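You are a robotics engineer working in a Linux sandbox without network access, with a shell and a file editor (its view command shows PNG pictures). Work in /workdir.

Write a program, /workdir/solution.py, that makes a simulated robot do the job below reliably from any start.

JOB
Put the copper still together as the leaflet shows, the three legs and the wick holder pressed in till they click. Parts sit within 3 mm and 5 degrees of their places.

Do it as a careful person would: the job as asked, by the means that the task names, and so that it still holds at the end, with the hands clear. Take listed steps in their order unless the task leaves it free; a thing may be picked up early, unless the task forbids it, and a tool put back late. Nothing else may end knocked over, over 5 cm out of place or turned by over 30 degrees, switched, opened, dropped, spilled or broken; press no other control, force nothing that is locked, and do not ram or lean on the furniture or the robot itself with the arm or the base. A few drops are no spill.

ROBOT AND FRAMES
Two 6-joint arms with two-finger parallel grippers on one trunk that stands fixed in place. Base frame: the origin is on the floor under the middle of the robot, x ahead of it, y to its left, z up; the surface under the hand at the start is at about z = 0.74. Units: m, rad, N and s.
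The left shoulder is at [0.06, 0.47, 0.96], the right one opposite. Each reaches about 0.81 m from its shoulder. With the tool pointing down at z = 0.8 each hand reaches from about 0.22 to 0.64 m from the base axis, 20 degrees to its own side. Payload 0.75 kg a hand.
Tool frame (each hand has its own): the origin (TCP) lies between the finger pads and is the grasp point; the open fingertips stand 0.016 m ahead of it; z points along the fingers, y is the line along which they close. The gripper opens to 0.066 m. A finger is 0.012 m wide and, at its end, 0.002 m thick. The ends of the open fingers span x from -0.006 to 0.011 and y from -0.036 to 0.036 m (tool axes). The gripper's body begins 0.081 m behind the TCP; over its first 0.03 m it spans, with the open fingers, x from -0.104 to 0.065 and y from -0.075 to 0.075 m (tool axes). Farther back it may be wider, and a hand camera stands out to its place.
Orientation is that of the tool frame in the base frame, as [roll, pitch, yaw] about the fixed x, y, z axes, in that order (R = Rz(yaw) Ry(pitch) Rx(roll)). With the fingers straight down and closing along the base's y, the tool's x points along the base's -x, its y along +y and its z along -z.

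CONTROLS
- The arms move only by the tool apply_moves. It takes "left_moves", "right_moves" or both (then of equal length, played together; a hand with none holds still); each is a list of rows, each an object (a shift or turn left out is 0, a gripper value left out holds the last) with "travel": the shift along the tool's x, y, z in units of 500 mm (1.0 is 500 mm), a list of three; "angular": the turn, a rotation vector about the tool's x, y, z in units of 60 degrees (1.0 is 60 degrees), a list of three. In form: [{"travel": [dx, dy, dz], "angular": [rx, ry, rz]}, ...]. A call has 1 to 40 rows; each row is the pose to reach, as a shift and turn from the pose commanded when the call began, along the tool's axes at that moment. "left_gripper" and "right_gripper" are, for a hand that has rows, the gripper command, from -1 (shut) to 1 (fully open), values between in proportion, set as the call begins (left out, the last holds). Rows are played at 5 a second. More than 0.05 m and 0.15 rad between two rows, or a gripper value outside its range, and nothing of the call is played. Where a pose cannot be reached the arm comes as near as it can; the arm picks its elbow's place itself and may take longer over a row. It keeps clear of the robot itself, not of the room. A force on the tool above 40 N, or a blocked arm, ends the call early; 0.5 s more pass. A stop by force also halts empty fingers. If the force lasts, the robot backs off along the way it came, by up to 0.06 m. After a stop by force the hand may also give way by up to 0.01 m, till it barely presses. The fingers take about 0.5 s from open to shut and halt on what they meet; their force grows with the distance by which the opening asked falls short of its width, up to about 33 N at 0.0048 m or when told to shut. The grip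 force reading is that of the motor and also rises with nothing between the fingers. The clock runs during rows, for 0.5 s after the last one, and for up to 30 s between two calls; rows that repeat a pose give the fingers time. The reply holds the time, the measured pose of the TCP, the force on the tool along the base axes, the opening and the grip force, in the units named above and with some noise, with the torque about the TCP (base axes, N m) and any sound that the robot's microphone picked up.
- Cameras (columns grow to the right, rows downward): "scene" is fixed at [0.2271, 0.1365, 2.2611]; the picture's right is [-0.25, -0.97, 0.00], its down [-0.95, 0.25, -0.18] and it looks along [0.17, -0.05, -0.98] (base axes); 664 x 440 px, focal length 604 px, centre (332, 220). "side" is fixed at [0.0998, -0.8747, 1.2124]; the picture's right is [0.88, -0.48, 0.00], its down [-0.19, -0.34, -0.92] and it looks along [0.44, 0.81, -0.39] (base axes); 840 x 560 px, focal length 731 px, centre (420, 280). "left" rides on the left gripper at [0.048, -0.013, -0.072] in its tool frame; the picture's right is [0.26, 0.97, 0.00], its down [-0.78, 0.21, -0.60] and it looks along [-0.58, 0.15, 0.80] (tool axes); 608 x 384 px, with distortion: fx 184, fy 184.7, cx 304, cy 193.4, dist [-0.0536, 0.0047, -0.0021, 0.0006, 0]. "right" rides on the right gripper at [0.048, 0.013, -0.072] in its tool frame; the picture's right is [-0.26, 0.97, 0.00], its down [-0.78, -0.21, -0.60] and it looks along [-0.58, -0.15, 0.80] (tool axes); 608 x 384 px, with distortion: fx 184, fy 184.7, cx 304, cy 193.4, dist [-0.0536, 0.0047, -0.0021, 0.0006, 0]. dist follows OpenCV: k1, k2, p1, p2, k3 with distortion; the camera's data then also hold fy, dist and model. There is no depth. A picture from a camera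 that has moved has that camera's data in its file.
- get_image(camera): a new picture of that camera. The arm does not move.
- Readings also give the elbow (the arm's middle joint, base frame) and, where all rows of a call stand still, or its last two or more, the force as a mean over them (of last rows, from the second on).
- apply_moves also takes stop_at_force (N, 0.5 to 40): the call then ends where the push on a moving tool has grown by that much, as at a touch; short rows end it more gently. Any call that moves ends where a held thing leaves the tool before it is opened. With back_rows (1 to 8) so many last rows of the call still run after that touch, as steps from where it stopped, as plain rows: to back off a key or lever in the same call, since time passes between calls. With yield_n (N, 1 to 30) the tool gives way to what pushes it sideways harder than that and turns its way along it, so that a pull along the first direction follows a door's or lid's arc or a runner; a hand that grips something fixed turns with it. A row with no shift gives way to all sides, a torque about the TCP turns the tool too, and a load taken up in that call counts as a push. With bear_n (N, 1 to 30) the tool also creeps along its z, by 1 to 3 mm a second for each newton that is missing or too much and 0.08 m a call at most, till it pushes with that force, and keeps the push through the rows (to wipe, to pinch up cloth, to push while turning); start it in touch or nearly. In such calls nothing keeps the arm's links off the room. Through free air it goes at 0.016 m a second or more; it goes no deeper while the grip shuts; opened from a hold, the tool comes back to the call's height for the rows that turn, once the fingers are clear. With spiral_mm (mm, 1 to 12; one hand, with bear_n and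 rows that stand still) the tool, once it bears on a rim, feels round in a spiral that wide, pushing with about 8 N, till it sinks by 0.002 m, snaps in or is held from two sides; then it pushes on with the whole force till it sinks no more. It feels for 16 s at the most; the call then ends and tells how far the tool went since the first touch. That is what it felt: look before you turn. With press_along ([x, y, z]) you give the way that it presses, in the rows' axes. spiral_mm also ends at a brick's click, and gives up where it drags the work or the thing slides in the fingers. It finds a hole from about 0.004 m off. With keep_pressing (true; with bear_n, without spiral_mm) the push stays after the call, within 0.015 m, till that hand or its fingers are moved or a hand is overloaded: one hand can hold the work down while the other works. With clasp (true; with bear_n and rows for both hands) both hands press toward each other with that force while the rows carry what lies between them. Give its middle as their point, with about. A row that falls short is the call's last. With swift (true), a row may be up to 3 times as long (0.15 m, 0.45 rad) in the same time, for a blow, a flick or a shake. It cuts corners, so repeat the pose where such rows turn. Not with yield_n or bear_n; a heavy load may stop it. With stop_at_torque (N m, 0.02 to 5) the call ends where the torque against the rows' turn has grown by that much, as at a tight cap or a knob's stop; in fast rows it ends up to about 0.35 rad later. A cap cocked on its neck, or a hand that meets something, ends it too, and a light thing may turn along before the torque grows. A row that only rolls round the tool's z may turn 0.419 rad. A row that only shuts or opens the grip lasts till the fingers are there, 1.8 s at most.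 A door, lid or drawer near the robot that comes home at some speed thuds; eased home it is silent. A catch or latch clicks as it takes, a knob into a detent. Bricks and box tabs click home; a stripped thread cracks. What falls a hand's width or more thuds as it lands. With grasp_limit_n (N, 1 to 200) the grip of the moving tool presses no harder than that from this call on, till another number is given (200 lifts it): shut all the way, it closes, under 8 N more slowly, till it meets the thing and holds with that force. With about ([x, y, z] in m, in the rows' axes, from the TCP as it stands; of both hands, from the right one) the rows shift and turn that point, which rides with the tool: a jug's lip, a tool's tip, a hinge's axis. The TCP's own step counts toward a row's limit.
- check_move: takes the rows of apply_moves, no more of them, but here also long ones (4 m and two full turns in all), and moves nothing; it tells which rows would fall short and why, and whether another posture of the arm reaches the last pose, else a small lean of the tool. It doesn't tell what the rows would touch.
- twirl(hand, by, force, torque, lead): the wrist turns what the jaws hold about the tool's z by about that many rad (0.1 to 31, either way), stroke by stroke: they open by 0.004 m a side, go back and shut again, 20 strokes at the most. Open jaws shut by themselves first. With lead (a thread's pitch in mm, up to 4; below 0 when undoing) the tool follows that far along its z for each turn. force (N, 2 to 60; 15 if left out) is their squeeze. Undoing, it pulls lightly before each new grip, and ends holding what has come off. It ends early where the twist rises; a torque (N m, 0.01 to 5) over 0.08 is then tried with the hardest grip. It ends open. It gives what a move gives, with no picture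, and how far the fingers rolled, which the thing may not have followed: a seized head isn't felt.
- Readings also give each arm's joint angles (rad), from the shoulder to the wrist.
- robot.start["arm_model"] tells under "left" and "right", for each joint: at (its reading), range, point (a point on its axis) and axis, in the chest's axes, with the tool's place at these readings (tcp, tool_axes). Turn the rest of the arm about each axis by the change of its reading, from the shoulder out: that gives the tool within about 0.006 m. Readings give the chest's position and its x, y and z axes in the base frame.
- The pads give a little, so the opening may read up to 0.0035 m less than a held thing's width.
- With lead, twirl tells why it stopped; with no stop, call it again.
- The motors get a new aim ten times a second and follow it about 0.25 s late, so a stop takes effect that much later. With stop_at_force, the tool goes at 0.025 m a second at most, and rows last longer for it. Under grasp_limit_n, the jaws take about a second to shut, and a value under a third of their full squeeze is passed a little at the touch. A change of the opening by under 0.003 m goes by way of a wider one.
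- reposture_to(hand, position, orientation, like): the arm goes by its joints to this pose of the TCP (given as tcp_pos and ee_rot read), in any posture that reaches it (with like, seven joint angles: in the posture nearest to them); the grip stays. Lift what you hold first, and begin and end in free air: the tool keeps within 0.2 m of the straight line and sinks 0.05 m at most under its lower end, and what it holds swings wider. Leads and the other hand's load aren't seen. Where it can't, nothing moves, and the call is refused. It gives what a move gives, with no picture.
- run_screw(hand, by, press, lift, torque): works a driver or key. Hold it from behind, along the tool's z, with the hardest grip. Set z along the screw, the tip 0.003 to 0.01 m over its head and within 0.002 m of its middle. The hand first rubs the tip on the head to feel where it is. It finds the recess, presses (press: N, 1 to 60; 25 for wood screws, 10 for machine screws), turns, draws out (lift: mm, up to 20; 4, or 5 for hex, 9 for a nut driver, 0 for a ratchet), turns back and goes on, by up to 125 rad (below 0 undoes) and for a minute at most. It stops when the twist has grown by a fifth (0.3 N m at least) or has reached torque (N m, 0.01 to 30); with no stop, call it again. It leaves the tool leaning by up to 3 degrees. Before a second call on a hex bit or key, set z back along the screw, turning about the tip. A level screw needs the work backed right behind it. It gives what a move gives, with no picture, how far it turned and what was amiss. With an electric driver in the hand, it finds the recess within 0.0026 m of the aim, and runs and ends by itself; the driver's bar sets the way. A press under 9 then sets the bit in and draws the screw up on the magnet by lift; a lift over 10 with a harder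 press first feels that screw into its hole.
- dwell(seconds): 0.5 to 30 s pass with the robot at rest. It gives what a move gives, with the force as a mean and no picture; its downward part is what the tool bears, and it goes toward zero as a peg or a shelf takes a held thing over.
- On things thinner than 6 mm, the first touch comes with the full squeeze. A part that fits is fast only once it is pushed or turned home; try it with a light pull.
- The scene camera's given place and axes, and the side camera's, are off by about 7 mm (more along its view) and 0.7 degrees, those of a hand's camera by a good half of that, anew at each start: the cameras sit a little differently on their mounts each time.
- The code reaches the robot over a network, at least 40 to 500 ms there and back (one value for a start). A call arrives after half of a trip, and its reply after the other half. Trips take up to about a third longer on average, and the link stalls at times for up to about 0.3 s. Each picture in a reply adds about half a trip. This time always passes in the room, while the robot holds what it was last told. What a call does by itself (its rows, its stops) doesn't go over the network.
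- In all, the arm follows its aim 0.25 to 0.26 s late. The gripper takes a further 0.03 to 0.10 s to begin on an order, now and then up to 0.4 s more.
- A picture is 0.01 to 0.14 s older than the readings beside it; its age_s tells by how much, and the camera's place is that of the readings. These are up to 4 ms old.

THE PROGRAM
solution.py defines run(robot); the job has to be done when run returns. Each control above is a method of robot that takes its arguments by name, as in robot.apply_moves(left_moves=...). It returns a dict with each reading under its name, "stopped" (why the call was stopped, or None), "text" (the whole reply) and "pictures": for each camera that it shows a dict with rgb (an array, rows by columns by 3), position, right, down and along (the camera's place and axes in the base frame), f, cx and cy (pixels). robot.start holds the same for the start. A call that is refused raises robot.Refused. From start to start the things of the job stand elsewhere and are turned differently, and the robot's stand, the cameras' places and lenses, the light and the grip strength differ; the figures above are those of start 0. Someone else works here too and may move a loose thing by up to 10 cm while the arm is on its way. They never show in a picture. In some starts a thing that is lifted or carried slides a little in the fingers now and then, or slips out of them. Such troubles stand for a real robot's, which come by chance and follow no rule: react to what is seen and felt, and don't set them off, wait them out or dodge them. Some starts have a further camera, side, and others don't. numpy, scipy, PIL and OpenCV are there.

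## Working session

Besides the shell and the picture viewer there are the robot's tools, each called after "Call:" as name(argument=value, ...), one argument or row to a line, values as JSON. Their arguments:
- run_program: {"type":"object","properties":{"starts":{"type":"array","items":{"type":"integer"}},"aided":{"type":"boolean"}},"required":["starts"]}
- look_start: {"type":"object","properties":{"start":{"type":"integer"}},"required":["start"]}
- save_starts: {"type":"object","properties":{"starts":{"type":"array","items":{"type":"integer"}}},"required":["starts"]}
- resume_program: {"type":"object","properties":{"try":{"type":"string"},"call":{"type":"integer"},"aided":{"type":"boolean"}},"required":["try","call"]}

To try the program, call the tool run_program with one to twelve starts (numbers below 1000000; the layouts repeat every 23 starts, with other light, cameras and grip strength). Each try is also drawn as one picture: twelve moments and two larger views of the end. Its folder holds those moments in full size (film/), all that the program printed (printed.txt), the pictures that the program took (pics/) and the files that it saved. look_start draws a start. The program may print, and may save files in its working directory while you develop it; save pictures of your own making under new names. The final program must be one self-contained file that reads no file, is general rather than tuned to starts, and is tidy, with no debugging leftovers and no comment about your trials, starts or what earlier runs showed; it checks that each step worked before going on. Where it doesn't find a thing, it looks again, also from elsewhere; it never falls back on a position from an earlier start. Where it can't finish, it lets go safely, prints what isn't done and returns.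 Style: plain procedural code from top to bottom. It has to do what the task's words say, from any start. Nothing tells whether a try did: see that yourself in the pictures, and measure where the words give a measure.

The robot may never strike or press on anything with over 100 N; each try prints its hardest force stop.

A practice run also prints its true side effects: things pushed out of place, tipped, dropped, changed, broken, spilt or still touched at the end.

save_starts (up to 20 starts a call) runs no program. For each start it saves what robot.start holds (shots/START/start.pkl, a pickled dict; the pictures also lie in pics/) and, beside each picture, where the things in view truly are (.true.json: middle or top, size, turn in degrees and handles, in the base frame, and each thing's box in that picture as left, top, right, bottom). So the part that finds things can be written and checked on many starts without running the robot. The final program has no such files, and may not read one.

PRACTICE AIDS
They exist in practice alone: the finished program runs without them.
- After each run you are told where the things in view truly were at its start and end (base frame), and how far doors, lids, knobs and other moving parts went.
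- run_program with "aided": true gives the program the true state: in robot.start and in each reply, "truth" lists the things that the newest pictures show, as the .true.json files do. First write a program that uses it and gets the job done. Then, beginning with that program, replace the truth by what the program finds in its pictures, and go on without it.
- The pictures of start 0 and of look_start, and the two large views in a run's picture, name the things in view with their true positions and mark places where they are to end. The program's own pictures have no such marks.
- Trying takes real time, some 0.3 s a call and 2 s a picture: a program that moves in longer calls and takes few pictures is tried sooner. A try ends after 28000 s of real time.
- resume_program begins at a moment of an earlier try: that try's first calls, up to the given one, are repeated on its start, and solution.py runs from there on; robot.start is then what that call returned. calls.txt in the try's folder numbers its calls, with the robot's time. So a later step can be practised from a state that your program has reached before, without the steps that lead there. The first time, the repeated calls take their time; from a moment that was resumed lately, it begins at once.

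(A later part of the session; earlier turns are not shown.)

```bash
cd /workdir; tools/build.sh; cat tools/devtail.py; cat src/h_job.py
```

```text
2277 solution.py


# ---- DEV
import ctypes, pickle, time, os, sys, traceback
_c = ctypes.CDLL(None); _c.mallopt(-3, 1 << 25); _c.mallopt(-1, 1 << 26)
cv2.setNumThreads(1)
np.set_printoptions(precision=1, suppress=True, linewidth=200)
DEV = dict(match={}, reply={}, n=0, pic=0, t0=time.time(), clock=0, truth=None)
def trace(*a):
    with open('trace.txt', 'a') as f: print(f"[{DEV['n']} p{DEV['pic']} {DEV['clock']:.0f}s]", *[round(x, 2) if isinstance(x, float) else x for x in a], file=f)
def dump(*item):
    with open('log.pkl', 'ab') as f: pickle.dump(item, f)
def state():
    return dict(POSE=dict(POSE), PARENT=dict(PARENT), SLOT=dict(SLOT), COV=COV[:6 * len(SLOT), :6 * len(SLOT)].copy(), JOINTS=dict(JOINTS), OPENING=dict(OPENING), AIM=dict(AIM), MISSES=dict(MISSES), BIAS=dict(BIAS), USUAL=dict(USUAL), READ=dict(READ), CLICKED=set(CLICKED), DONE=set(DONE))
class Spy:
    def __init__(s, r): s.r = r; s.start = r.start; s.Refused = r.Refused
    def __getattr__(s, k):
        def f(**a):
            g = getattr(s.r, k)(**a); DEV['n'] += 1; DEV['clock'] = g.get('clock', DEV['clock']); DEV['truth'] = g.get('truth') or DEV['truth']
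            if k == 'get_image' and 'heard' in g['text']: trace('REPLY pic', [l for l in g['text'].split('\n') if 'heard' in l])
            if k != 'get_image':
                DEV['reply'] = g
                dump('call', DEV['n'], k, a, {x: y for x, y in g.items() if x != 'pictures'})
                extra = [l for l in g['text'].split('\n') if not l.startswith(('left_', 'right_', 'clock', 'chest', 'left joints', 'right joints', 'stops so far'))]
                if extra or g['stopped']: trace('REPLY', extra)
            return g
        return f
_snap, _accept, _follow, _run, _advance = snap, accept, follow, run, advance
_look = look
def look(*a, **k):
    DEV['match'] = _look(*a, **k); return DEV['match']
def placed(name):
    if name not in POSE: return name, 'lost'
    b, h, l = offset(name, seat(name))
    return name, b * 1000, h * 1000, l / DEG, twist_of(inv(world('base')) @ world(name))[:3] * 1000, twist_of(inv(world(STEPS[name][0])) @ world(name))[:3] * 1000
def finals():
    return [f"\n   {n} {np.array(offset(n, seat(n))) * [1000, 1000, 57.3]} {MISSES.get(n)}" for n in STEPS if n in DONE and n in POSE]
def advance(robot, name):
    dump('step', DEV['n'], name, state(), DEV['pic'], DEV['clock']); return _advance(robot, name)
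def resumed(robot):
    if robot.start.get('clock', 0) < 1: return False
    st, n = pickle.load(open('/workdir/resume.pkl', 'rb')); DEV['n'] = n
    for k, v in st.items():
        if k == 'COV': COV[:len(v), :len(v)] = v
        else: globals()[k].update(v)
    if 'wick holder' in DONE and 'wick holder' not in POSE:
        for table in (SOLIDS, SKIN, MIDDLE, SIZE, GRIPS): table['burner'] = table['burner with wick']
    note(robot.start); return True
def snap(robot, camera):
    v = _snap(robot, camera); DEV['pic'] += 1; v['id'] = DEV['pic']
    cv2.imwrite(f"v{v['id']:03d}.png", v['rgb'][..., ::-1], [cv2.IMWRITE_PNG_COMPRESSION, 1])
    dump('view', DEV['n'], {k: x for k, x in v.items() if k != 'rgb'}, state(), DEV['truth']); return v
def accept(result, *a, **k):
    r = _accept(result, *a, **k); dump('fit', DEV['n'], DEV['pic'], dict(POSE), dict(PARENT), r['match'], r['count']); return r
def follow(robot, hand, postures, *a, **k):
    q0, a0 = JOINTS[hand], AIM[hand] - JOINTS[hand]; r = _follow(robot, hand, postures, *a, **k)
    dump('follow', DEV['n'], hand, q0, a0, np.array(postures), JOINTS[hand], a, k); return r
def run(robot):
    try: (assemble(Spy(robot)), finish(Spy(robot))) if resumed(robot) else _run(Spy(robot))
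    except BaseException: print(traceback.format_exc()[-900:])
    dump('end', DEV['n'], state())
    import resource; print(f"calls {DEV['n']} pics {DEV['pic']} cpu {time.process_time():.0f} wall {time.time() - DEV['t0']:.0f} mem {resource.getrusage(0).ru_maxrss >> 10}")


# ---------------------------------------------------------------- taking a part

def pick(robot, name, plan):
    """Takes a part as planned, from where it rests or from the other hand, and lifts it."""
    hand, G, width = plan['hand'], plan['grip'], plan['width']
    giver = PARENT[name] in HANDS and PARENT[name]

    def above(rise):
        T = squared(world(name)) @ G
        T[:3, 3] = apply(world(name), apply(G, PINCH)) - T[:3, :3] @ PINCH + rise * way_out(T)
        return T

    def miss():
        return twist_of(frame(-PINCH) @ inv(world(hand)) @ above(0) @ frame(PINCH))

    over, down = reach(hand, above(0.05)), reach(hand, above(0))
    opening = opening_at(hand, down, name, width)
    grip(robot, hand, opening)
    if not giver:
        go_home(robot, other(hand))
    if not (go(robot, hand, over) if giver else travel(robot, hand, over, down)) or name not in POSE:
        return False
    if PARENT[name] == 'base':
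        hand_over(name, None)
    doubt(name, 1, 1.5)
    if look(robot, [hand], [name], 3).get(name, 0) < 0.3:
        trace('pick', name, DEV['match'].get(name, 0), 'gone')
        MISSES[name] = 2
        return False
    trace('pick', name, DEV['match'].get(name, 0), miss() * 1000)
    down = reach(hand, above(0))
    if not allowed(down, 0.012) or clearance(heights([name]), hand, down[None], hand_skin(opening))[0] < -0.001:
        return False
    glide(robot, hand, above(0.024))
    for leeway in (1, 1, 1, 1.4, 1.8, 2.2, 2.6, 3):
        look(robot, [hand], [name])
        if name not in POSE:
            return False
        trace('pick', name, DEV['match'].get(name, 0), miss() * 1000)
        in_hand = frame(PINCH) @ screw(miss() * [1, 0, 1, 0, 1, 0]) @ frame(-PINCH) @ inv(G)
        if np.all(np.abs(miss()[:3]) < leeway * np.array([1.3, 1.3, 1.6]) * MM):
            grip(robot, hand, 0)
            break
        glide(robot, hand, above(0))
    trace('shut', OPENING[hand] * 1000, DEV['reply'][hand + '_grip_force'])
    if abs(OPENING[hand] - width + 0.0012) > 0.004:
        GRIPS[name][2][GRIPS[name][1] == width] += 3  # other places to pinch it now come first
        grip(robot, hand, opening)
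        withdraw(robot, hand)
        if name in POSE:
            doubt(name, 2, 4)
        return False
    enter(name, in_hand, 1, 2, hand)
    CLICKED.discard(name)
    if giver:
        grip(robot, giver, openings(OPENING[giver])[0])
        withdraw(robot, giver)
        go_home(robot, giver)
    else:
        withdraw(robot, hand)
    if held(hand):
        look(robot, [hand], [name], 3)
        trace('lifted', OPENING[hand] * 1000, DEV['match'].get(name, 0), twist_of(frame(-PINCH) @ POSE[name] @ inv(in_hand) @ frame(PINCH)) * 1000)
    return held(hand) == name


# ---------------------------------------------------------------- putting it down

def watch(robot, name, feet, postures):
    """Brings the free hand where it sees a part's feet from the side while the other works there in some postures."""
    hand, point = PARENT[name], feet.mean(0)
    free = other(hand)
    q, eyes, merit = lookouts(free, point, (0.13, 0.16, 0.2, 0.25, 0.32), (45, 58, 70), heights((), hand, [JOINTS[hand], *postures]))
    if len(q):
        bodies = [(SOLIDS[thing], world(thing)) for thing in things() if thing not in (name, STEPS[name][0])]
        bodies += arm_bodies(hand, {hand: postures[0]}, OPENING[hand]).values()
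        own = world(hand + ' eye', {hand: postures[0]})[:3, 3]
        merit += 5 * visible(bodies, np.resize(feet, (6, 3)) + 0.012 * np.array([Z, 2 * Z, X + Z, Z - X, Y + Z, Z - Y]), eyes)
        merit += 2 * np.sin(angle(eyes - point, own - point)) - 14 * np.linalg.norm(eyes - feet[:, None], axis=2).max(0)
    return any(go(robot, free, q[k]) for k in np.argsort(-merit)[:3])


def offset(name, goal, up=0):
    """How far a part's feet, or points up from them, are beside and above their places at a goal, and how far it leans."""
    goal = nearest_turn(name, goal)
    gap = apply(world(name), FEET[name] + up) - apply(goal, FEET[name] + up)
    return np.linalg.norm(gap[:, :2], axis=1).max(), gap[:, 2].max(), angle(world(name)[:3, 2], goal[:3, 2])


def nearest_turn(name, goal):
    """The goal, turned about its axis as the part is, as far as that makes no difference."""
    if name in ROUND:
        return frame(goal[:3, 3], swing(world(name)[:3, 2], goal[:3, 2]) @ world(name)[:3, :3])
    return max(goal @ likenesses(name), key=lambda T: T[:3, 0] @ world(name)[:3, 0])


def bring(robot, hand, name, goal, height, **options):
    """Takes the held part to that height above a goal."""
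    if held(hand):
        glide(robot, hand, frame(Z * height) @ nearest_turn(name, goal) @ inv(POSE[name]), **options)


def lower(robot, hand, name, goal, mouth=np.inf):
    """Lowers the held part in steps until it is down at the goal or two steps in a row fall short.
    Where it drifts aside above the mouth that it is to enter, it is first brought back."""
    stalls, drifts = 0, 0
    while held(hand) and name not in CLICKED and stalls < 2 and (height := offset(name, goal)[1]) > 0.0005:
        if height > mouth and offset(name, goal)[0] > 0.0019 and drifts < 3:
            drifts += 1
            bring(robot, hand, name, goal, height)
            trace('drift', name in POSE and twist_of(inv(nearest_turn(name, goal)) @ world(name)) * 1000)
            continue
        step = min(height + 0.002, 0.011 if 0.015 < height < mouth - 0.003 else 0.007)
        bring(robot, hand, name, goal, height - step, step=0.004, touching=True)
        trace('down', name in POSE and twist_of(inv(nearest_turn(name, goal)) @ world(name)) * 1000, (AIM[hand] - JOINTS[hand]) * 1000, DEV['reply'].get(hand + '_wrist_force'))
        stalls = stalls + 1 if held(hand) and height - offset(name, goal)[1] < 0.3 * step else 0


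def carry(robot, hand, name, goal, depth):
    """Takes the held part to hover over a goal, with the free hand watching if it is to go in somewhere.
    Gives the cameras to look with, or nothing if it failed."""
    turns = likenesses(name)
    if name in ROUND and goal[2, 2] < 0.99:
        turns = about(2, np.arange(72) * 5 * DEG)
    T = goal @ turns @ inv(POSE[name])
    merit = grip_merits(hand, T, OPENING[hand], heights(), depth + 0.022)
    if not np.isfinite(merit.max()):
        trace('no room to place')
        return []
    rises = depth + 0.022, depth + 0.004, 0, 0.055
    postures = reach(hand, np.array([frame(Z * rise) @ T[merit.argmax()] for rise in rises]))
    postures = postures[allowed(postures)]
    if not travel(robot, hand, *postures) or not held(hand):
        return []
    return [hand] + [other(hand)] * (depth > 0 and watch(robot, name, apply(goal, FEET[name]) + Z * depth, postures[1:]))


def let_go(robot, hand, name, parent):
    """Eases off, opens the fingers and draws back. A clicked part keeps a light push, so that it isn't pulled loose."""
    if held(hand) and name in CLICKED:
        push(robot, hand, JOINTS[hand], world(name)[:3, 3], 1)
    else:
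        follow(robot, hand, [JOINTS[hand]], touching=True)
    if held(hand):
        hand_over(name, parent)
        doubt(name, 1, 2)
    grip(robot, hand, opening_at(hand, JOINTS[hand], name, OPENING[hand] + 0.0012))
    withdraw(robot, hand, 0.045)
    if name in CLICKED:
        fasten(name)


def fasten(name):
    """Takes a clicked leg to be right in its hole. A clicked wick holder becomes one body with the burner, which is
    then checked anew."""
    if name in LEGS:
        enter(name, STEPS[name][1], 0.5, 1, 'base')
        return
    for table in (SOLIDS, SKIN, MIDDLE, SIZE, GRIPS):
        table['burner'] = table['burner with wick']
    TEMPLATES.clear()
    forget(name)
    DONE.add(name)
    DONE.discard('burner')


def put_by(robot, hand, name, pose):
    """Sets the held part down on a free spot."""
    if carry(robot, hand, name, pose, 0):
        doubt(name, 1, 3)
        for height in (0.012, 0.007, 0.005):
            look(robot, [hand], [name], 3)
            bring(robot, hand, name, pose, height)
        lower(robot, hand, name, frame(-Z * 0.002) @ pose)
        let_go(robot, hand, name, None)
        if name in POSE and look(robot, [hand], [name], 4).get(name, 0) < 0.36:
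            MISSES[name] = 2


def gauge(robot, cameras, name, tries=1):
    """Looks at a part and its seat. Gives its offset from there, endless if either is lost."""
    support = STEPS[name][0]
    if name in POSE:
        doubt(name, 0.4, 1)
        doubt('base', (0.3, 0.3, 0), (0, 0, 0.1))
        if support != 'base':
            doubt(support, (0.3, 0.3, 0), 0.2)
        look(robot, cameras, dict.fromkeys(['base', support, name]), tries)
        trace('check', *[round(DEV['match'].get(n, -1), 2) for n in (name, support, 'base')], twist_of(inv(nearest_turn(name, seat(name))) @ world(name)) * 1000)
    lost = name not in POSE or any(MISSES.get(thing, 0) > 1 for thing in ('base', support, name))
    return (np.inf,) * 3 if lost else offset(name, seat(name))


def press(robot, hand, name, cameras):
    """Pushes a part that isn't down yet. One that is to click is pushed ever harder, and kept upright over its seat.
    Gives its offset from there."""
    beside, height, lean = gauge(robot, cameras, name)
    for force in [6, 10, 14, 18] if name in CLICKING else [5] * int(height > 0.0015):
        entered = name in CLICKING and height < (STEPS[name][2] - 1) * MM
        if beside < (0.005 if entered else 0.002) and name not in CLICKED:
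            part = frame(Z * height) @ nearest_turn(name, seat(name)) if entered else world(name)
            push(robot, hand, reach(hand, part @ inv(POSE[name])), part[:3, 3], force)
            trace('push', force, DEV['reply'][hand + '_wrist_force'], (AIM[hand] - JOINTS[hand]) * 1000)
            beside, height, lean = gauge(robot, cameras, name)
    return beside, height, lean


def fit_in(robot, hand, name):
    """Puts the held part on its seat and lets go; it stays in the hand if it won't go in."""
    depth = STEPS[name][2] * MM
    cameras = carry(robot, hand, name, seat(name), depth)
    if not cameras:
        return
    doubt(name, 1, 3)
    beside, height, _ = gauge(robot, cameras, name, 4)
    for attempt in range(6):
        for near in np.array([1.1, 1.2, 1.5, 1.8]) * MM:
            if beside == np.inf or beside < near and height < depth + 0.013 or height < depth - 0.003:
                break
            bring(robot, hand, name, seat(name), max(depth + 0.005, height - 0.012))
            beside, height, _ = gauge(robot, cameras, name)
        if beside == np.inf or not allowed(reach(hand, nearest_turn(name, seat(name)) @ inv(POSE[name])), 0.1):
            break
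        short = CLICKING.get(name, 0)
        lower(robot, hand, name, frame(Z * short + level(attempt * 2.4) * MM * (attempt > 1)) @ seat(name), depth - short)
        beside, height, lean = press(robot, hand, name, cameras)
        # A click may go unheard. A leg is then drawn out and pressed in anew, but the wick holder would lift the burner.
        if name in CLICKING and height < 0.0015 and (attempt > 1 or name not in LEGS):
            CLICKED.add(name)
        if name in CLICKED or name not in CLICKING and height < (0.0015 if attempt < 2 else 0.003 if attempt < 4 else depth - 0.004):
            let_go(robot, hand, name, 'base')
            gauge(robot, cameras, 'burner' if name == 'wick holder' and name in DONE else name, 4)
            trace('PLACED', *placed('burner' if name in DONE else name))
            return
        if beside == np.inf:
            break
        if lean > 4 * DEG and height < depth - 0.003 and name not in CLICKING:
            withdraw(robot, hand, depth + 0.004 - height)  # wedged askew, it would only twist in the fingers if it were turned
        else:
            bring(robot, hand, name, seat(name), height + 0.002 if height < depth - 0.005 and name not in LEGS else depth + 0.004)
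        beside, height, _ = gauge(robot, cameras, name)
    if held(hand):
        withdraw(robot, hand, max(0.01, depth + 0.02 - offset(name, seat(name))[1]))


# ---------------------------------------------------------------- the job

def seated(name):
    """Whether a part sits as the leaflet shows, and has clicked if it is to."""
    if name not in POSE or PARENT[name] in HANDS or MISSES.get(name, 0) > 1 or name in CLICKING and name not in CLICKED:
        return False
    beside, height, lean = offset(name, seat(name), MIDDLE[name] * (name in ROUND))
    return beside < 0.0035 and height < 0.003 and lean < 5 * DEG


def set_down(robot, hand, steady=True):
    """Puts by whatever a hand still holds."""
    name = held(hand)
    for pose in resting_poses(name, heights(), steady=steady) if name else ():
        if held(hand):
            put_by(robot, hand, name, pose)


def advance(robot, name):
    """One move toward seating a part: clearing the way, putting it by or holding it out for a better grip, or seating it."""
    plan = plan_carry(name)
    if plan is None and PARENT[name] in HANDS:
        fit_in(robot, PARENT[name], name)
    elif plan is None:
        for blocker in in_the_way(name):
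            if plan is None and (plan := plan_carry(blocker, [centre(name), seat(name)[:3, 3]])):
                name = blocker
    if plan and pick(robot, name, plan):
        if plan['halfway'] is None:
            fit_in(robot, plan['hand'], name)
        elif not plan.get('held_out'):
            put_by(robot, plan['hand'], name, plan['halfway'])
        elif carry(robot, plan['hand'], name, frame(-0.022 * Z) @ plan['halfway'], 0):
            return
    for hand in HANDS:
        set_down(robot, hand)
    if plan and name not in POSE:
        withdraw(robot, plan['hand'])
        grip(robot, plan['hand'], 0.066)
    review(robot)


def inspect(robot):
    """Looks the whole still over from several sides."""
    for name in DONE:
        doubt(name, 0.7, 1)
    for hand, top, middle in (('left', 'onion head', 'burner'), ('right', 'coil', 'bottle')):
        for name in (middle, top):
            if name in POSE and look_at(robot, hand, centre(name), (0.2, 0.25, 0.3), (50, 60, 70)):
                look(robot, [hand], tries=3)
        travel(robot, hand, HOME[hand])
    review(robot)
    trace('FINAL', *finals())


def assemble(robot):
    """Works through the steps in their order, with a limited number of moves for each."""
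    moves = dict.fromkeys(STEPS, 0)
    while 'base' in POSE and (name := next((name for name in STEPS if name not in DONE), None)) and moves[name] < 10:
        moves[name] += 1
        if seated(name):
            hand_over(name, 'base')
            DONE.add(name)
            if len(DONE) == len(STEPS):
                inspect(robot)
        elif name in POSE:
            trace('STEP', name)
            advance(robot, name)
        elif not find(robot, name):
            moves[name] += 5


def finish(robot):
    """Leaves the hands empty and clear."""
    for hand in HANDS:
        set_down(robot, hand, steady=False)
    for hand in HANDS:
        travel(robot, hand, HOME[hand])


def run(robot):
    begin(robot)
    for stage in (survey, assemble, finish):
        try:
            stage(robot)
        except Exception as error:
            print(f'Could not {stage.__name__}: {error!r}')
            trace('ERROR', __import__('traceback').format_exc())
    if left := [name for name in STEPS if name not in DONE]:
        print('Not in place:', ', '.join(left))
```

```bash
cd /workdir; cat src/g_move.py
```

```text
# ---------------------------------------------------------------- moving the arms
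# Friction leaves each joint behind its AIM by some slack, on the side it came from, so the aims lead by as much.

BAND, EASE = np.array([2.2, 3.5, 5.3, 3, 3.7, 3.3]) * 1e-3, np.array([1, 0.7, 2.5, 2, 3, 3]) * 1e-3
SAG = np.array([0, 10, 2, 0, 4, 0]) * 1e-3
MOUNT = {'left': frame((0.0483, -0.0128, -0.0727), rot((-0.5437, -0.4187, 1.2642))),
         'right': frame((0.0482, 0.0129, -0.0724), rot((-0.4481, -0.5824, 1.7593)))}
STIFFNESS = np.array([150, 240, 240, 25, 90, 10])
AIM, BIAS, READ, CLICKED = {}, {}, {}, set()


def slack(q):
    """How far friction holds each joint back; the shoulder's grows with the arm's reach."""
    out = np.linalg.norm(apply(links(q)[1], Z * FOREARM)[..., :2], axis=-1, keepdims=True)
    return BAND + 0.034 * out * np.eye(6)[1]


def listen(reply):
    """Notes that a held part has clicked in, or has come out of its click again."""
    sounds = reply.get('text', '').partition('heard:')[2]
    for name in set(map(held, HANDS)) & set(CLICKING):
        if sounds.rfind('snap') > sounds.rfind('pop'):
            CLICKED.add(name)
        elif 'pop' in sounds:
            CLICKED.discard(name)


def note(reply):
    """Takes in the readings of a reply."""
    listen(reply)
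    for hand in HANDS:
        roll, pitch, yaw = reply[hand + '_ee_rot']
        READ[hand] = frame(reply[hand + '_tcp_pos']) @ about(2, yaw) @ about(1, pitch) @ about(0, roll)
        q = joints_for(inv(SHOULDER[hand]) @ READ[hand] @ screw(BIAS[hand]))
        if np.isnan(q).any():
            q = np.delete(reply[hand + '_joint angles'], 2) * ([-1, 1, 1, -1, 1, -1] if hand == 'left' else 1)
        if np.abs(q - JOINTS.get(hand, q)).max() > 0.005:
            loosen(hand, np.abs(q - JOINTS[hand]).max())
        JOINTS[hand], OPENING[hand] = q, reply[hand + '_opening']
        if held(hand) and OPENING[hand] < 0.0025:
            forget(held(hand))


def send(robot, hand, aims, **options):
    """Plays rows through some joint aims, with more rows between those that are far apart. Tells whether all were played."""
    aims = np.vstack([AIM[hand], aims])
    while stride(hand, aims).max() > 0.042:
        step, u = spread(np.ceil(stride(hand, aims) / 0.04 + 1e-6).astype(int))
        aims = np.vstack([aims[0], aims[step] + (u + 0.5 / np.bincount(step)[step])[:, None] * np.diff(aims, axis=0)[step]])
    for k in range(1, len(aims), 40):
        rows = [dict(travel=(D[:3, 3] / 0.5).tolist(), angular=(rotvec(D[:3, :3]) / (60 * DEG)).tolist())
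                for D in inv(links(AIM[hand] - SAG)[2]) @ links(aims[k:k + 40] - SAG)[2]]
        try:
            reply = robot.apply_moves(**{hand + '_moves': rows}, **options)
        except robot.Refused:
            return False
        note(reply)
        AIM[hand] = JOINTS[hand] + SAG if reply['stopped'] else aims[k + len(rows) - 1]
        if reply['stopped']:
            return False
    return True


def follow(robot, hand, postures, touching=False, **options):
    """Takes an arm through some postures, first taking up the slack of the joints that turn back. Tells whether it did."""
    postures = np.vstack([JOINTS[hand], postures])
    if not np.isfinite(postures).all():
        return False
    trend = [np.zeros(6)]
    for change in np.diff(postures, axis=0):
        trend.append(np.clip(trend[-1] + change / EASE, -2.5, 2.5))
    lead = slack(postures) * np.tanh(trend[2:] + trend[-1:] * 2)
    aims = postures + lead
    played = send(robot, hand, [*aims[int(np.abs(aims[0] - AIM[hand]).max() < 0.009):], aims[-1]], **options)
    if not touching:
        # Part of any miss is chance and passes, so after a short move only part of it is laid to the aim.
        AIM[hand] = AIM[hand] + min(1, 0.4 + 3 * np.ptp(postures, axis=0).max()) * (JOINTS[hand] + lead[-1] - AIM[hand])
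    return played


def glide(robot, hand, T, step=0.008, **options):
    """Takes the tool along a straight line."""
    start = world(hand)
    count = int(max(np.linalg.norm((T - start)[:3, 3]), 0.15 * np.linalg.norm(rotvec(inv(start)[:3, :3] @ T[:3, :3]))) / step) + 1
    follow(robot, hand, reach(hand, np.array([blend(start, T, (k + 1) / count) for k in range(count)])), **options)


def go(robot, hand, goal):
    """Takes an arm to a posture round whatever is in the way."""
    if np.abs(goal - JOINTS[hand]).max() < 0.02:
        return True
    way = find_way(hand, goal)
    return way is not None and follow(robot, hand, way)


def go_home(robot, hand):
    """Takes an arm out of the way. Where it is too near the other one for that, it first draws back along its fingers."""
    for _ in range(3):
        if go(robot, hand, HOME[hand]):
            return
        back = world(hand) @ frame(-0.05 * Z)
        postures = np.array([JOINTS[hand], reach(hand, back)])
        if allowed(postures[1]):
            here, there = clearance(heights(), hand, postures, hand_skin(OPENING[hand], held(hand)))
            if there > min(here, 0.005):
                glide(robot, hand, back)


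def travel(robot, hand, goal, *then):
    """Like go, but the other arm is sent home if it bars the way or the postures that are to follow."""
    postures, points = np.array([goal, *then]), hand_skin(0.066, held(hand))
    if not np.isfinite(postures).all():
        return False
    maps = heights(things(), other(hand), [JOINTS[other(hand)]])
    alone = clearance(heights(things()), hand, postures, points)
    if np.any(clearance(maps, hand, postures, points) < np.minimum(alone, 0.017) - 0.001) or find_way(hand, goal) is None:
        go_home(robot, other(hand))
    return go(robot, hand, goal)


def grip(robot, hand, opening):
    """Sets the fingers while the arm holds still, and waits until they have opened that far or have shut and stand still."""
    for _ in range(5):
        before = OPENING[hand]
        send(robot, hand, [AIM[hand]] * 2, **{hand + '_gripper': float(opening / 0.033 - 1)})
        if abs(OPENING[hand] - opening) < 0.002 or opening == 0 and abs(OPENING[hand] - before) < 0.001:
            break


def push(robot, hand, posture, point, force):
    """Leads the joints beyond a posture by as much as makes the tool push straight down on a point with that force."""
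    posture = posture if allowed(posture, 0.02) else JOINTS[hand]
    aim = posture + joint_twists(posture).T @ np.r_[-Z, cross(point - SHOULDER[hand][:3, 3], -Z)] * force / STIFFNESS
    aim += slack(posture) * np.tanh((aim - JOINTS[hand]) / EASE)
    send(robot, hand, [(AIM[hand] + aim) / 2, aim, aim, aim])


def withdraw(robot, hand, rise=0.05):
    """Lifts what a hand holds, or lifts it clear of what is between its open fingers, as far as the arm reaches."""
    way = way_up(held(hand)) if held(hand) else way_out(world(hand))
    for share in (1, 0.7, 0.4):
        T = frame(share * rise * way) @ world(hand)
        if allowed(reach(hand, T)):
            glide(robot, hand, T)
            return
    follow(robot, hand, [raised(hand, JOINTS[hand], rise)])


# ---------------------------------------------------------------- looking

ASIDE = {hand: HOME[hand] * [-1.2, 1, 1, 1, 1, 1] for hand in HANDS}
TOUR = ((0.45, 0.2), (0.6, 0.16), (0.68, 0.38), (0.52, 0.42), (0.34, 0.42), (0.34, 0.14), (0.46, 0.02))
MISSES, USUAL, DONE = {}, {}, set()


def snap(robot, camera):
    """A new view. A hand's picture also gives that hand's pose more finely than the readings do."""
    reply = robot.get_image(camera=camera)
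    listen(reply)
    picture = reply['pictures'][camera]
    if camera in HANDS:
        T = camera_pose(picture) @ inv(MOUNT[camera])
        BIAS[camera] = 0.5 * (BIAS[camera] + twist_of(inv(READ[camera]) @ T))
        q = joints_for(inv(SHOULDER[camera]) @ T)
        JOINTS[camera] = q if np.isfinite(q).all() else JOINTS[camera]
    elif camera + ' eye' not in POSE:
        enter(camera + ' eye', camera_pose(picture), (5, 5, 8), 0.6)
    return make_view(camera, picture)


def seek(views, name):
    """Lets a thing be farther off, in the ways that it can move, and searches for it. Gives its entries among the errors."""
    if PARENT[name] in HANDS:
        doubt(name, (5, 1, 5), (2, 8, 2), inv(POSE[name]) @ frame(PINCH))
    else:
        doubt(name, *(((2, 2, 0), 1) if name in DONE else (4, 8) if name in PARTS else ((6, 6, 0), (0, 0, 3))))
    names = [part for part in things() if rides_with(part, name)]
    trials = [best_fit(views, names, 10, (18, 10, 5, 3))]
    for slide in (-12, -8, -4, 4, 8) if name in PARTS and name not in DONE else ():
        x = np.zeros(len(COV))
        x[SLOT[name]][:3] = slide * MM * world(name)[2, :3]
        trials.append(fit(views, names, (7, 4, 3), x))
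    return max(trials, key=lambda result: result['score'])['x'][SLOT[name]]


def look(robot, cameras, keen=(), tries=1):
    """Takes pictures and brings the model into line with them. The things in keen get a wider search if they don't fit.
    Gives the share of each thing's edges that was found."""
    views, names = [snap(robot, camera) for camera in cameras], [name for name in things() if name != 'leaflet']
    result = best_fit(views, names, tries, (6, 3) if tries == 1 else (9, 5, 3))
    for name in keen:
        if result['match'].get(name, 1) < max(0.35, 0.85 * USUAL.get(name, 0.5)) and result['count'][name] > 25:
            kept, x = COV.copy(), result['x'].copy()
            x[SLOT[name]] = seek(views, name)
            wider = fit(views, names, (4, 3), x)
            trace('wider', name, result['match'][name], wider['match'].get(name), wider['score'] - result['score'])
            if wider['match'].get(name, 0) > max(0.43, result['match'][name] + 0.05) and wider['score'] > result['score']:
                result = wider
            else:
                COV[:] = kept
    for name, match in accept(result)['match'].items():
        if result['count'][name] > 50 and match < 0.24:
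            MISSES[name] = MISSES.get(name, 0) + 1
        elif result['count'][name] > 50 and match > 0.36:
            MISSES[name], USUAL[name] = 0, max(match, 0.9 * USUAL.get(name, 0))
    return result['match']


def look_at(robot, hand, point, fars=(0.15, 0.2, 0.27), downs=(20, 35, 50), unlike=()):
    """Brings a hand's camera where it sees a point well, from another side than some given eyes.
    A part that is missing may stand anywhere, so the hand keeps above its height."""
    tallest = max([2 * MIDDLE[name][2] for name in PARTS if name not in POSE], default=0)
    q, eyes, merit = lookouts(hand, point, fars, downs, np.maximum(heights(), np.float32(TABLE + tallest)))
    if len(q):
        near = [name for name in things() if name in PARTS and np.linalg.norm(centre(name) - point) < 0.02]
        bodies = [(SOLIDS[name], world(name)) for name in things() if name not in near and PARENT[name] != hand]
        merit += 4 * visible(bodies, point + 0.012 * np.array([Z, X, -X, Y, -Y]), eyes) - 6 * np.linalg.norm(eyes - point, axis=1)
        for eye in unlike:
            merit += 2.5 * np.minimum(angle(eyes - point, eye - point), 0.7)
    return any(travel(robot, hand, q[k]) for k in np.argsort(-merit)[:3])


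def nearer(point):
    return HANDS[int(point[1] < 0)]


def views_of(robot, hand, points, fars, downs, gauged=True):
    """A hand's view of each of some points, each from another side than the one before."""
    eyes = []
    for point in points:
        if look_at(robot, hand, point, fars, downs, eyes):
            view = snap(robot, hand)
            if gauged:
                accept(best_fit([view], things(), 3, (10, 6, 3)))
            eyes = [world(hand + ' eye')[:3, 3]]
            yield view


def tour(hand):
    return [np.array([x, y if hand == 'left' else -y, TABLE + 0.03]) for x, y in TOUR]


def examine(robot, name, T, earlier):
    """Looks from near at a place where a part may be, and takes it into the model if it is there.
    Faint evidence counts together with that of some earlier views. Gives the best trial."""
    point = apply(T, MIDDLE[name])
    views = list(views_of(robot, nearer(point), [point] * 3, SIZE[name] + np.array([0.125, 0.155, 0.19]), (15, 30, 42)))
    near = BENCH[np.linalg.norm(BENCH - point[:2], axis=1) < 0.1]
    trial = recognise(name, views, [unroll(view) for view in views], near, [T], True, 15)[0]
    if name not in POSE and trial[0] > 0:
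        trial = recognise(name, earlier + views, [], near[:0], [trial[2]], enough=18)[0]
    return trial


def overviews(robot, views):
    """Ever more views of the bench: those at hand, then one from above, then each hand's of its half."""
    if views:
        yield views
    for hand in HANDS:
        travel(robot, hand, ASIDE[hand])
    views = [snap(robot, 'scene')]
    yield views
    for hand in HANDS:
        views = views + list(views_of(robot, hand, tour(hand), (0.26, 0.32), (5, 18, 32)))
        travel(robot, hand, ASIDE[hand])
        yield views


def find(robot, name, views=()):
    """Looks for a thing anew all over the bench, and for a part from near wherever it seems to be."""
    riders, tried, trials = {part: POSE[part] for part in things() if PARENT[part] == name}, [], []
    for lost in (*riders, name):
        forget(lost)
    MISSES[name] = 0
    for views in overviews(robot, views):
        sheets = [unroll(view) for view in views]
        if name not in PARTS:
            recognise(name, views, sheets, BENCH, enough=10 if len(views) == 1 else 30)
        for evidence, _, T in ranked(search(name, views, sheets, BENCH, True)) if name in PARTS else ():
            if name not in POSE and evidence > 0 and sum(np.linalg.norm(T[:3, 3] - P) < 0.04 for P in tried) < 1 + (evidence > 10):
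                tried += [T[:3, 3]] * (1 + (len(views) > 1))
                trace('examine', name, evidence, T[:3, 3] * 1000, len(views))
                trials.append(examine(robot, name, T, views))
        if name in POSE:
            break
    if name in PARTS and name not in POSE:
        evidence, _, T = ranked(search_askew(name, views, sheets))[0]
        trace('askew', name, evidence, T[:3, 3] * 1000)
        trials += [examine(robot, name, T, views)] if evidence > 5 else []
        if name not in POSE and STEPS[name][0] in DONE | {'base'} and 'base' in POSE:
            examine(robot, name, seat(name), [])
        evidence, match, T = ranked(trials)[0]
        if name not in POSE and evidence > 6 and match > 0.33:
            enter(name, T, 2, 3)
    for part, T in riders.items() if name in POSE else ():
        enter(part, T, 1, 1, name)
    return name in POSE


def confirm(robot, name):
    """Looks from two sides, if need be, whether a thing is where the model has it."""
    point, eyes = centre(name), []
    fars, downs = ((0.15, 0.2, 0.27), (20, 35, 50, 65)) if name in PARTS else ((0.26, 0.32), (5, 18, 32))
    for _ in range(2):
        if look_at(robot, nearer(point), point, fars, downs, eyes):
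            eyes.append(world(nearer(point) + ' eye')[:3, 3])
            if look(robot, [nearer(point)], [name]).get(name, 0) > 0.33:
                return True
    return False


def review(robot):
    """Takes a closer look at the things whose edges were missed, and looks for those that are gone."""
    for name in things():
        if name in POSE and MISSES.get(name, 0) > (name in PARTS):
            trace('review', name, MISSES[name])
            place = POSE[name], 1, 1, PARENT[name]
            if not confirm(robot, name) and find(robot, name):
                DONE.discard(name)
            elif name not in POSE and (name in DONE or name in FURNITURE):
                enter(name, *place)  # it is nowhere else, so it is taken to be hidden
            MISSES[name] = 0


def begin(robot):
    """Sets up the model with what is known of any such robot, and swings the arms out of the view from above."""
    for hand in HANDS:
        enter(hand + ' root', SHOULDER[hand], (5, 2, 1.5), (0.3, 0.6, 0.1))
        enter(hand + ' joints', np.zeros(6), (12, 8, 8), (1.8, 1.5, 2.2), hand + ' root')
        enter(hand + ' flange', EYE, 1, 0.4, hand + ' joints')
        enter(hand, EYE, 0.4, 0.09, hand + ' flange')
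        enter(hand + ' eye', MOUNT[hand], (3, 3, 4.5), 0.3, hand)
        BIAS[hand] = np.zeros(6)
    note(robot.start)
    for hand in HANDS:
        AIM[hand] = JOINTS[hand]
        follow(robot, hand, [raised(hand, JOINTS[hand], 0.05), np.r_[JOINTS[hand][:1], HOME[hand][1:]], ASIDE[hand]], **{hand + '_gripper': 1})


def sketch(view):
    """Takes the large things into the model anew from a view from above."""
    for name in ('base', *FURNITURE):
        forget(name)
    sheets = [unroll(view)]
    for name in ('base', *FURNITURE):
        evidence, _, T = ranked(search(name, [view], sheets, BENCH))[0]
        if evidence > 4:
            enter(name, T, (20, 20, 0.2), (0.05, 0.05, 3))
    accept(fit([view], things(), (4, 3)))


def gauge_camera(hand, views):
    """Learns from a hand's views of its fingers, the trays and the base how its arm and camera are off.
    Each view alone makes a guess, and the guess that suits all of them best is taken."""
    floors = [name for name in FLOORS if name in POSE]
    accept(best_fit(views[:2], [hand + ' finger', hand + ' thumb'], 8, (14, 8, 5, 3)))
    guesses = [best_fit([view], floors, 6, (24, 14, 8))['x'] for view in views]
    accept(max((fit(views, floors, (14, 8, 5, 3), x) for x in guesses), key=lambda result: result['score']))


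def sort_out(views):
    """Makes sense of the views from a tour of the bench, the last of which is from above."""
    sketch(views[-1])
    for hand in HANDS:
        if own := [view for view in views if view['eye'] == hand + ' eye']:
            gauge_camera(hand, own)
    if 'leaflet' in POSE:
        doubt('leaflet', (12, 12, 0), (0, 0, 3))
        accept(best_fit(views, ['leaflet'], 4, (14, 8, 5, 3)))
    sheets = [unroll(view) for view in views]
    for name in FLOORS:
        guesses = [world(name) @ at(x, y) for x, y in ((0, 0), (9, 0), (-9, 0), (0, 9), (0, -9)) if name in POSE]
        recognise(name, views, sheets, BENCH, guesses)
    for name in sorted(PARTS, key=lambda part: (part not in HOLDERS, -SIZE[part])):
        recognise(name, views, sheets, BENCH, [world(tray) @ T for tray, T in HOLDERS.get(name, ()) if tray in POSE])


def survey(robot):
    """Looks over the bench from above and with each hand, and finds the things on it."""
    sketch(snap(robot, 'scene'))
    views = []
    for hand in HANDS:
        views += views_of(robot, hand, tour(hand), (0.3, 0.34), (5, 18, 32), gauged=False)
        travel(robot, hand, ASIDE[hand])
    views.append(snap(robot, 'scene'))
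    sort_out(views)
    for name in ('base', *PARTS):
        if name not in POSE:
            find(robot, name, views)
```

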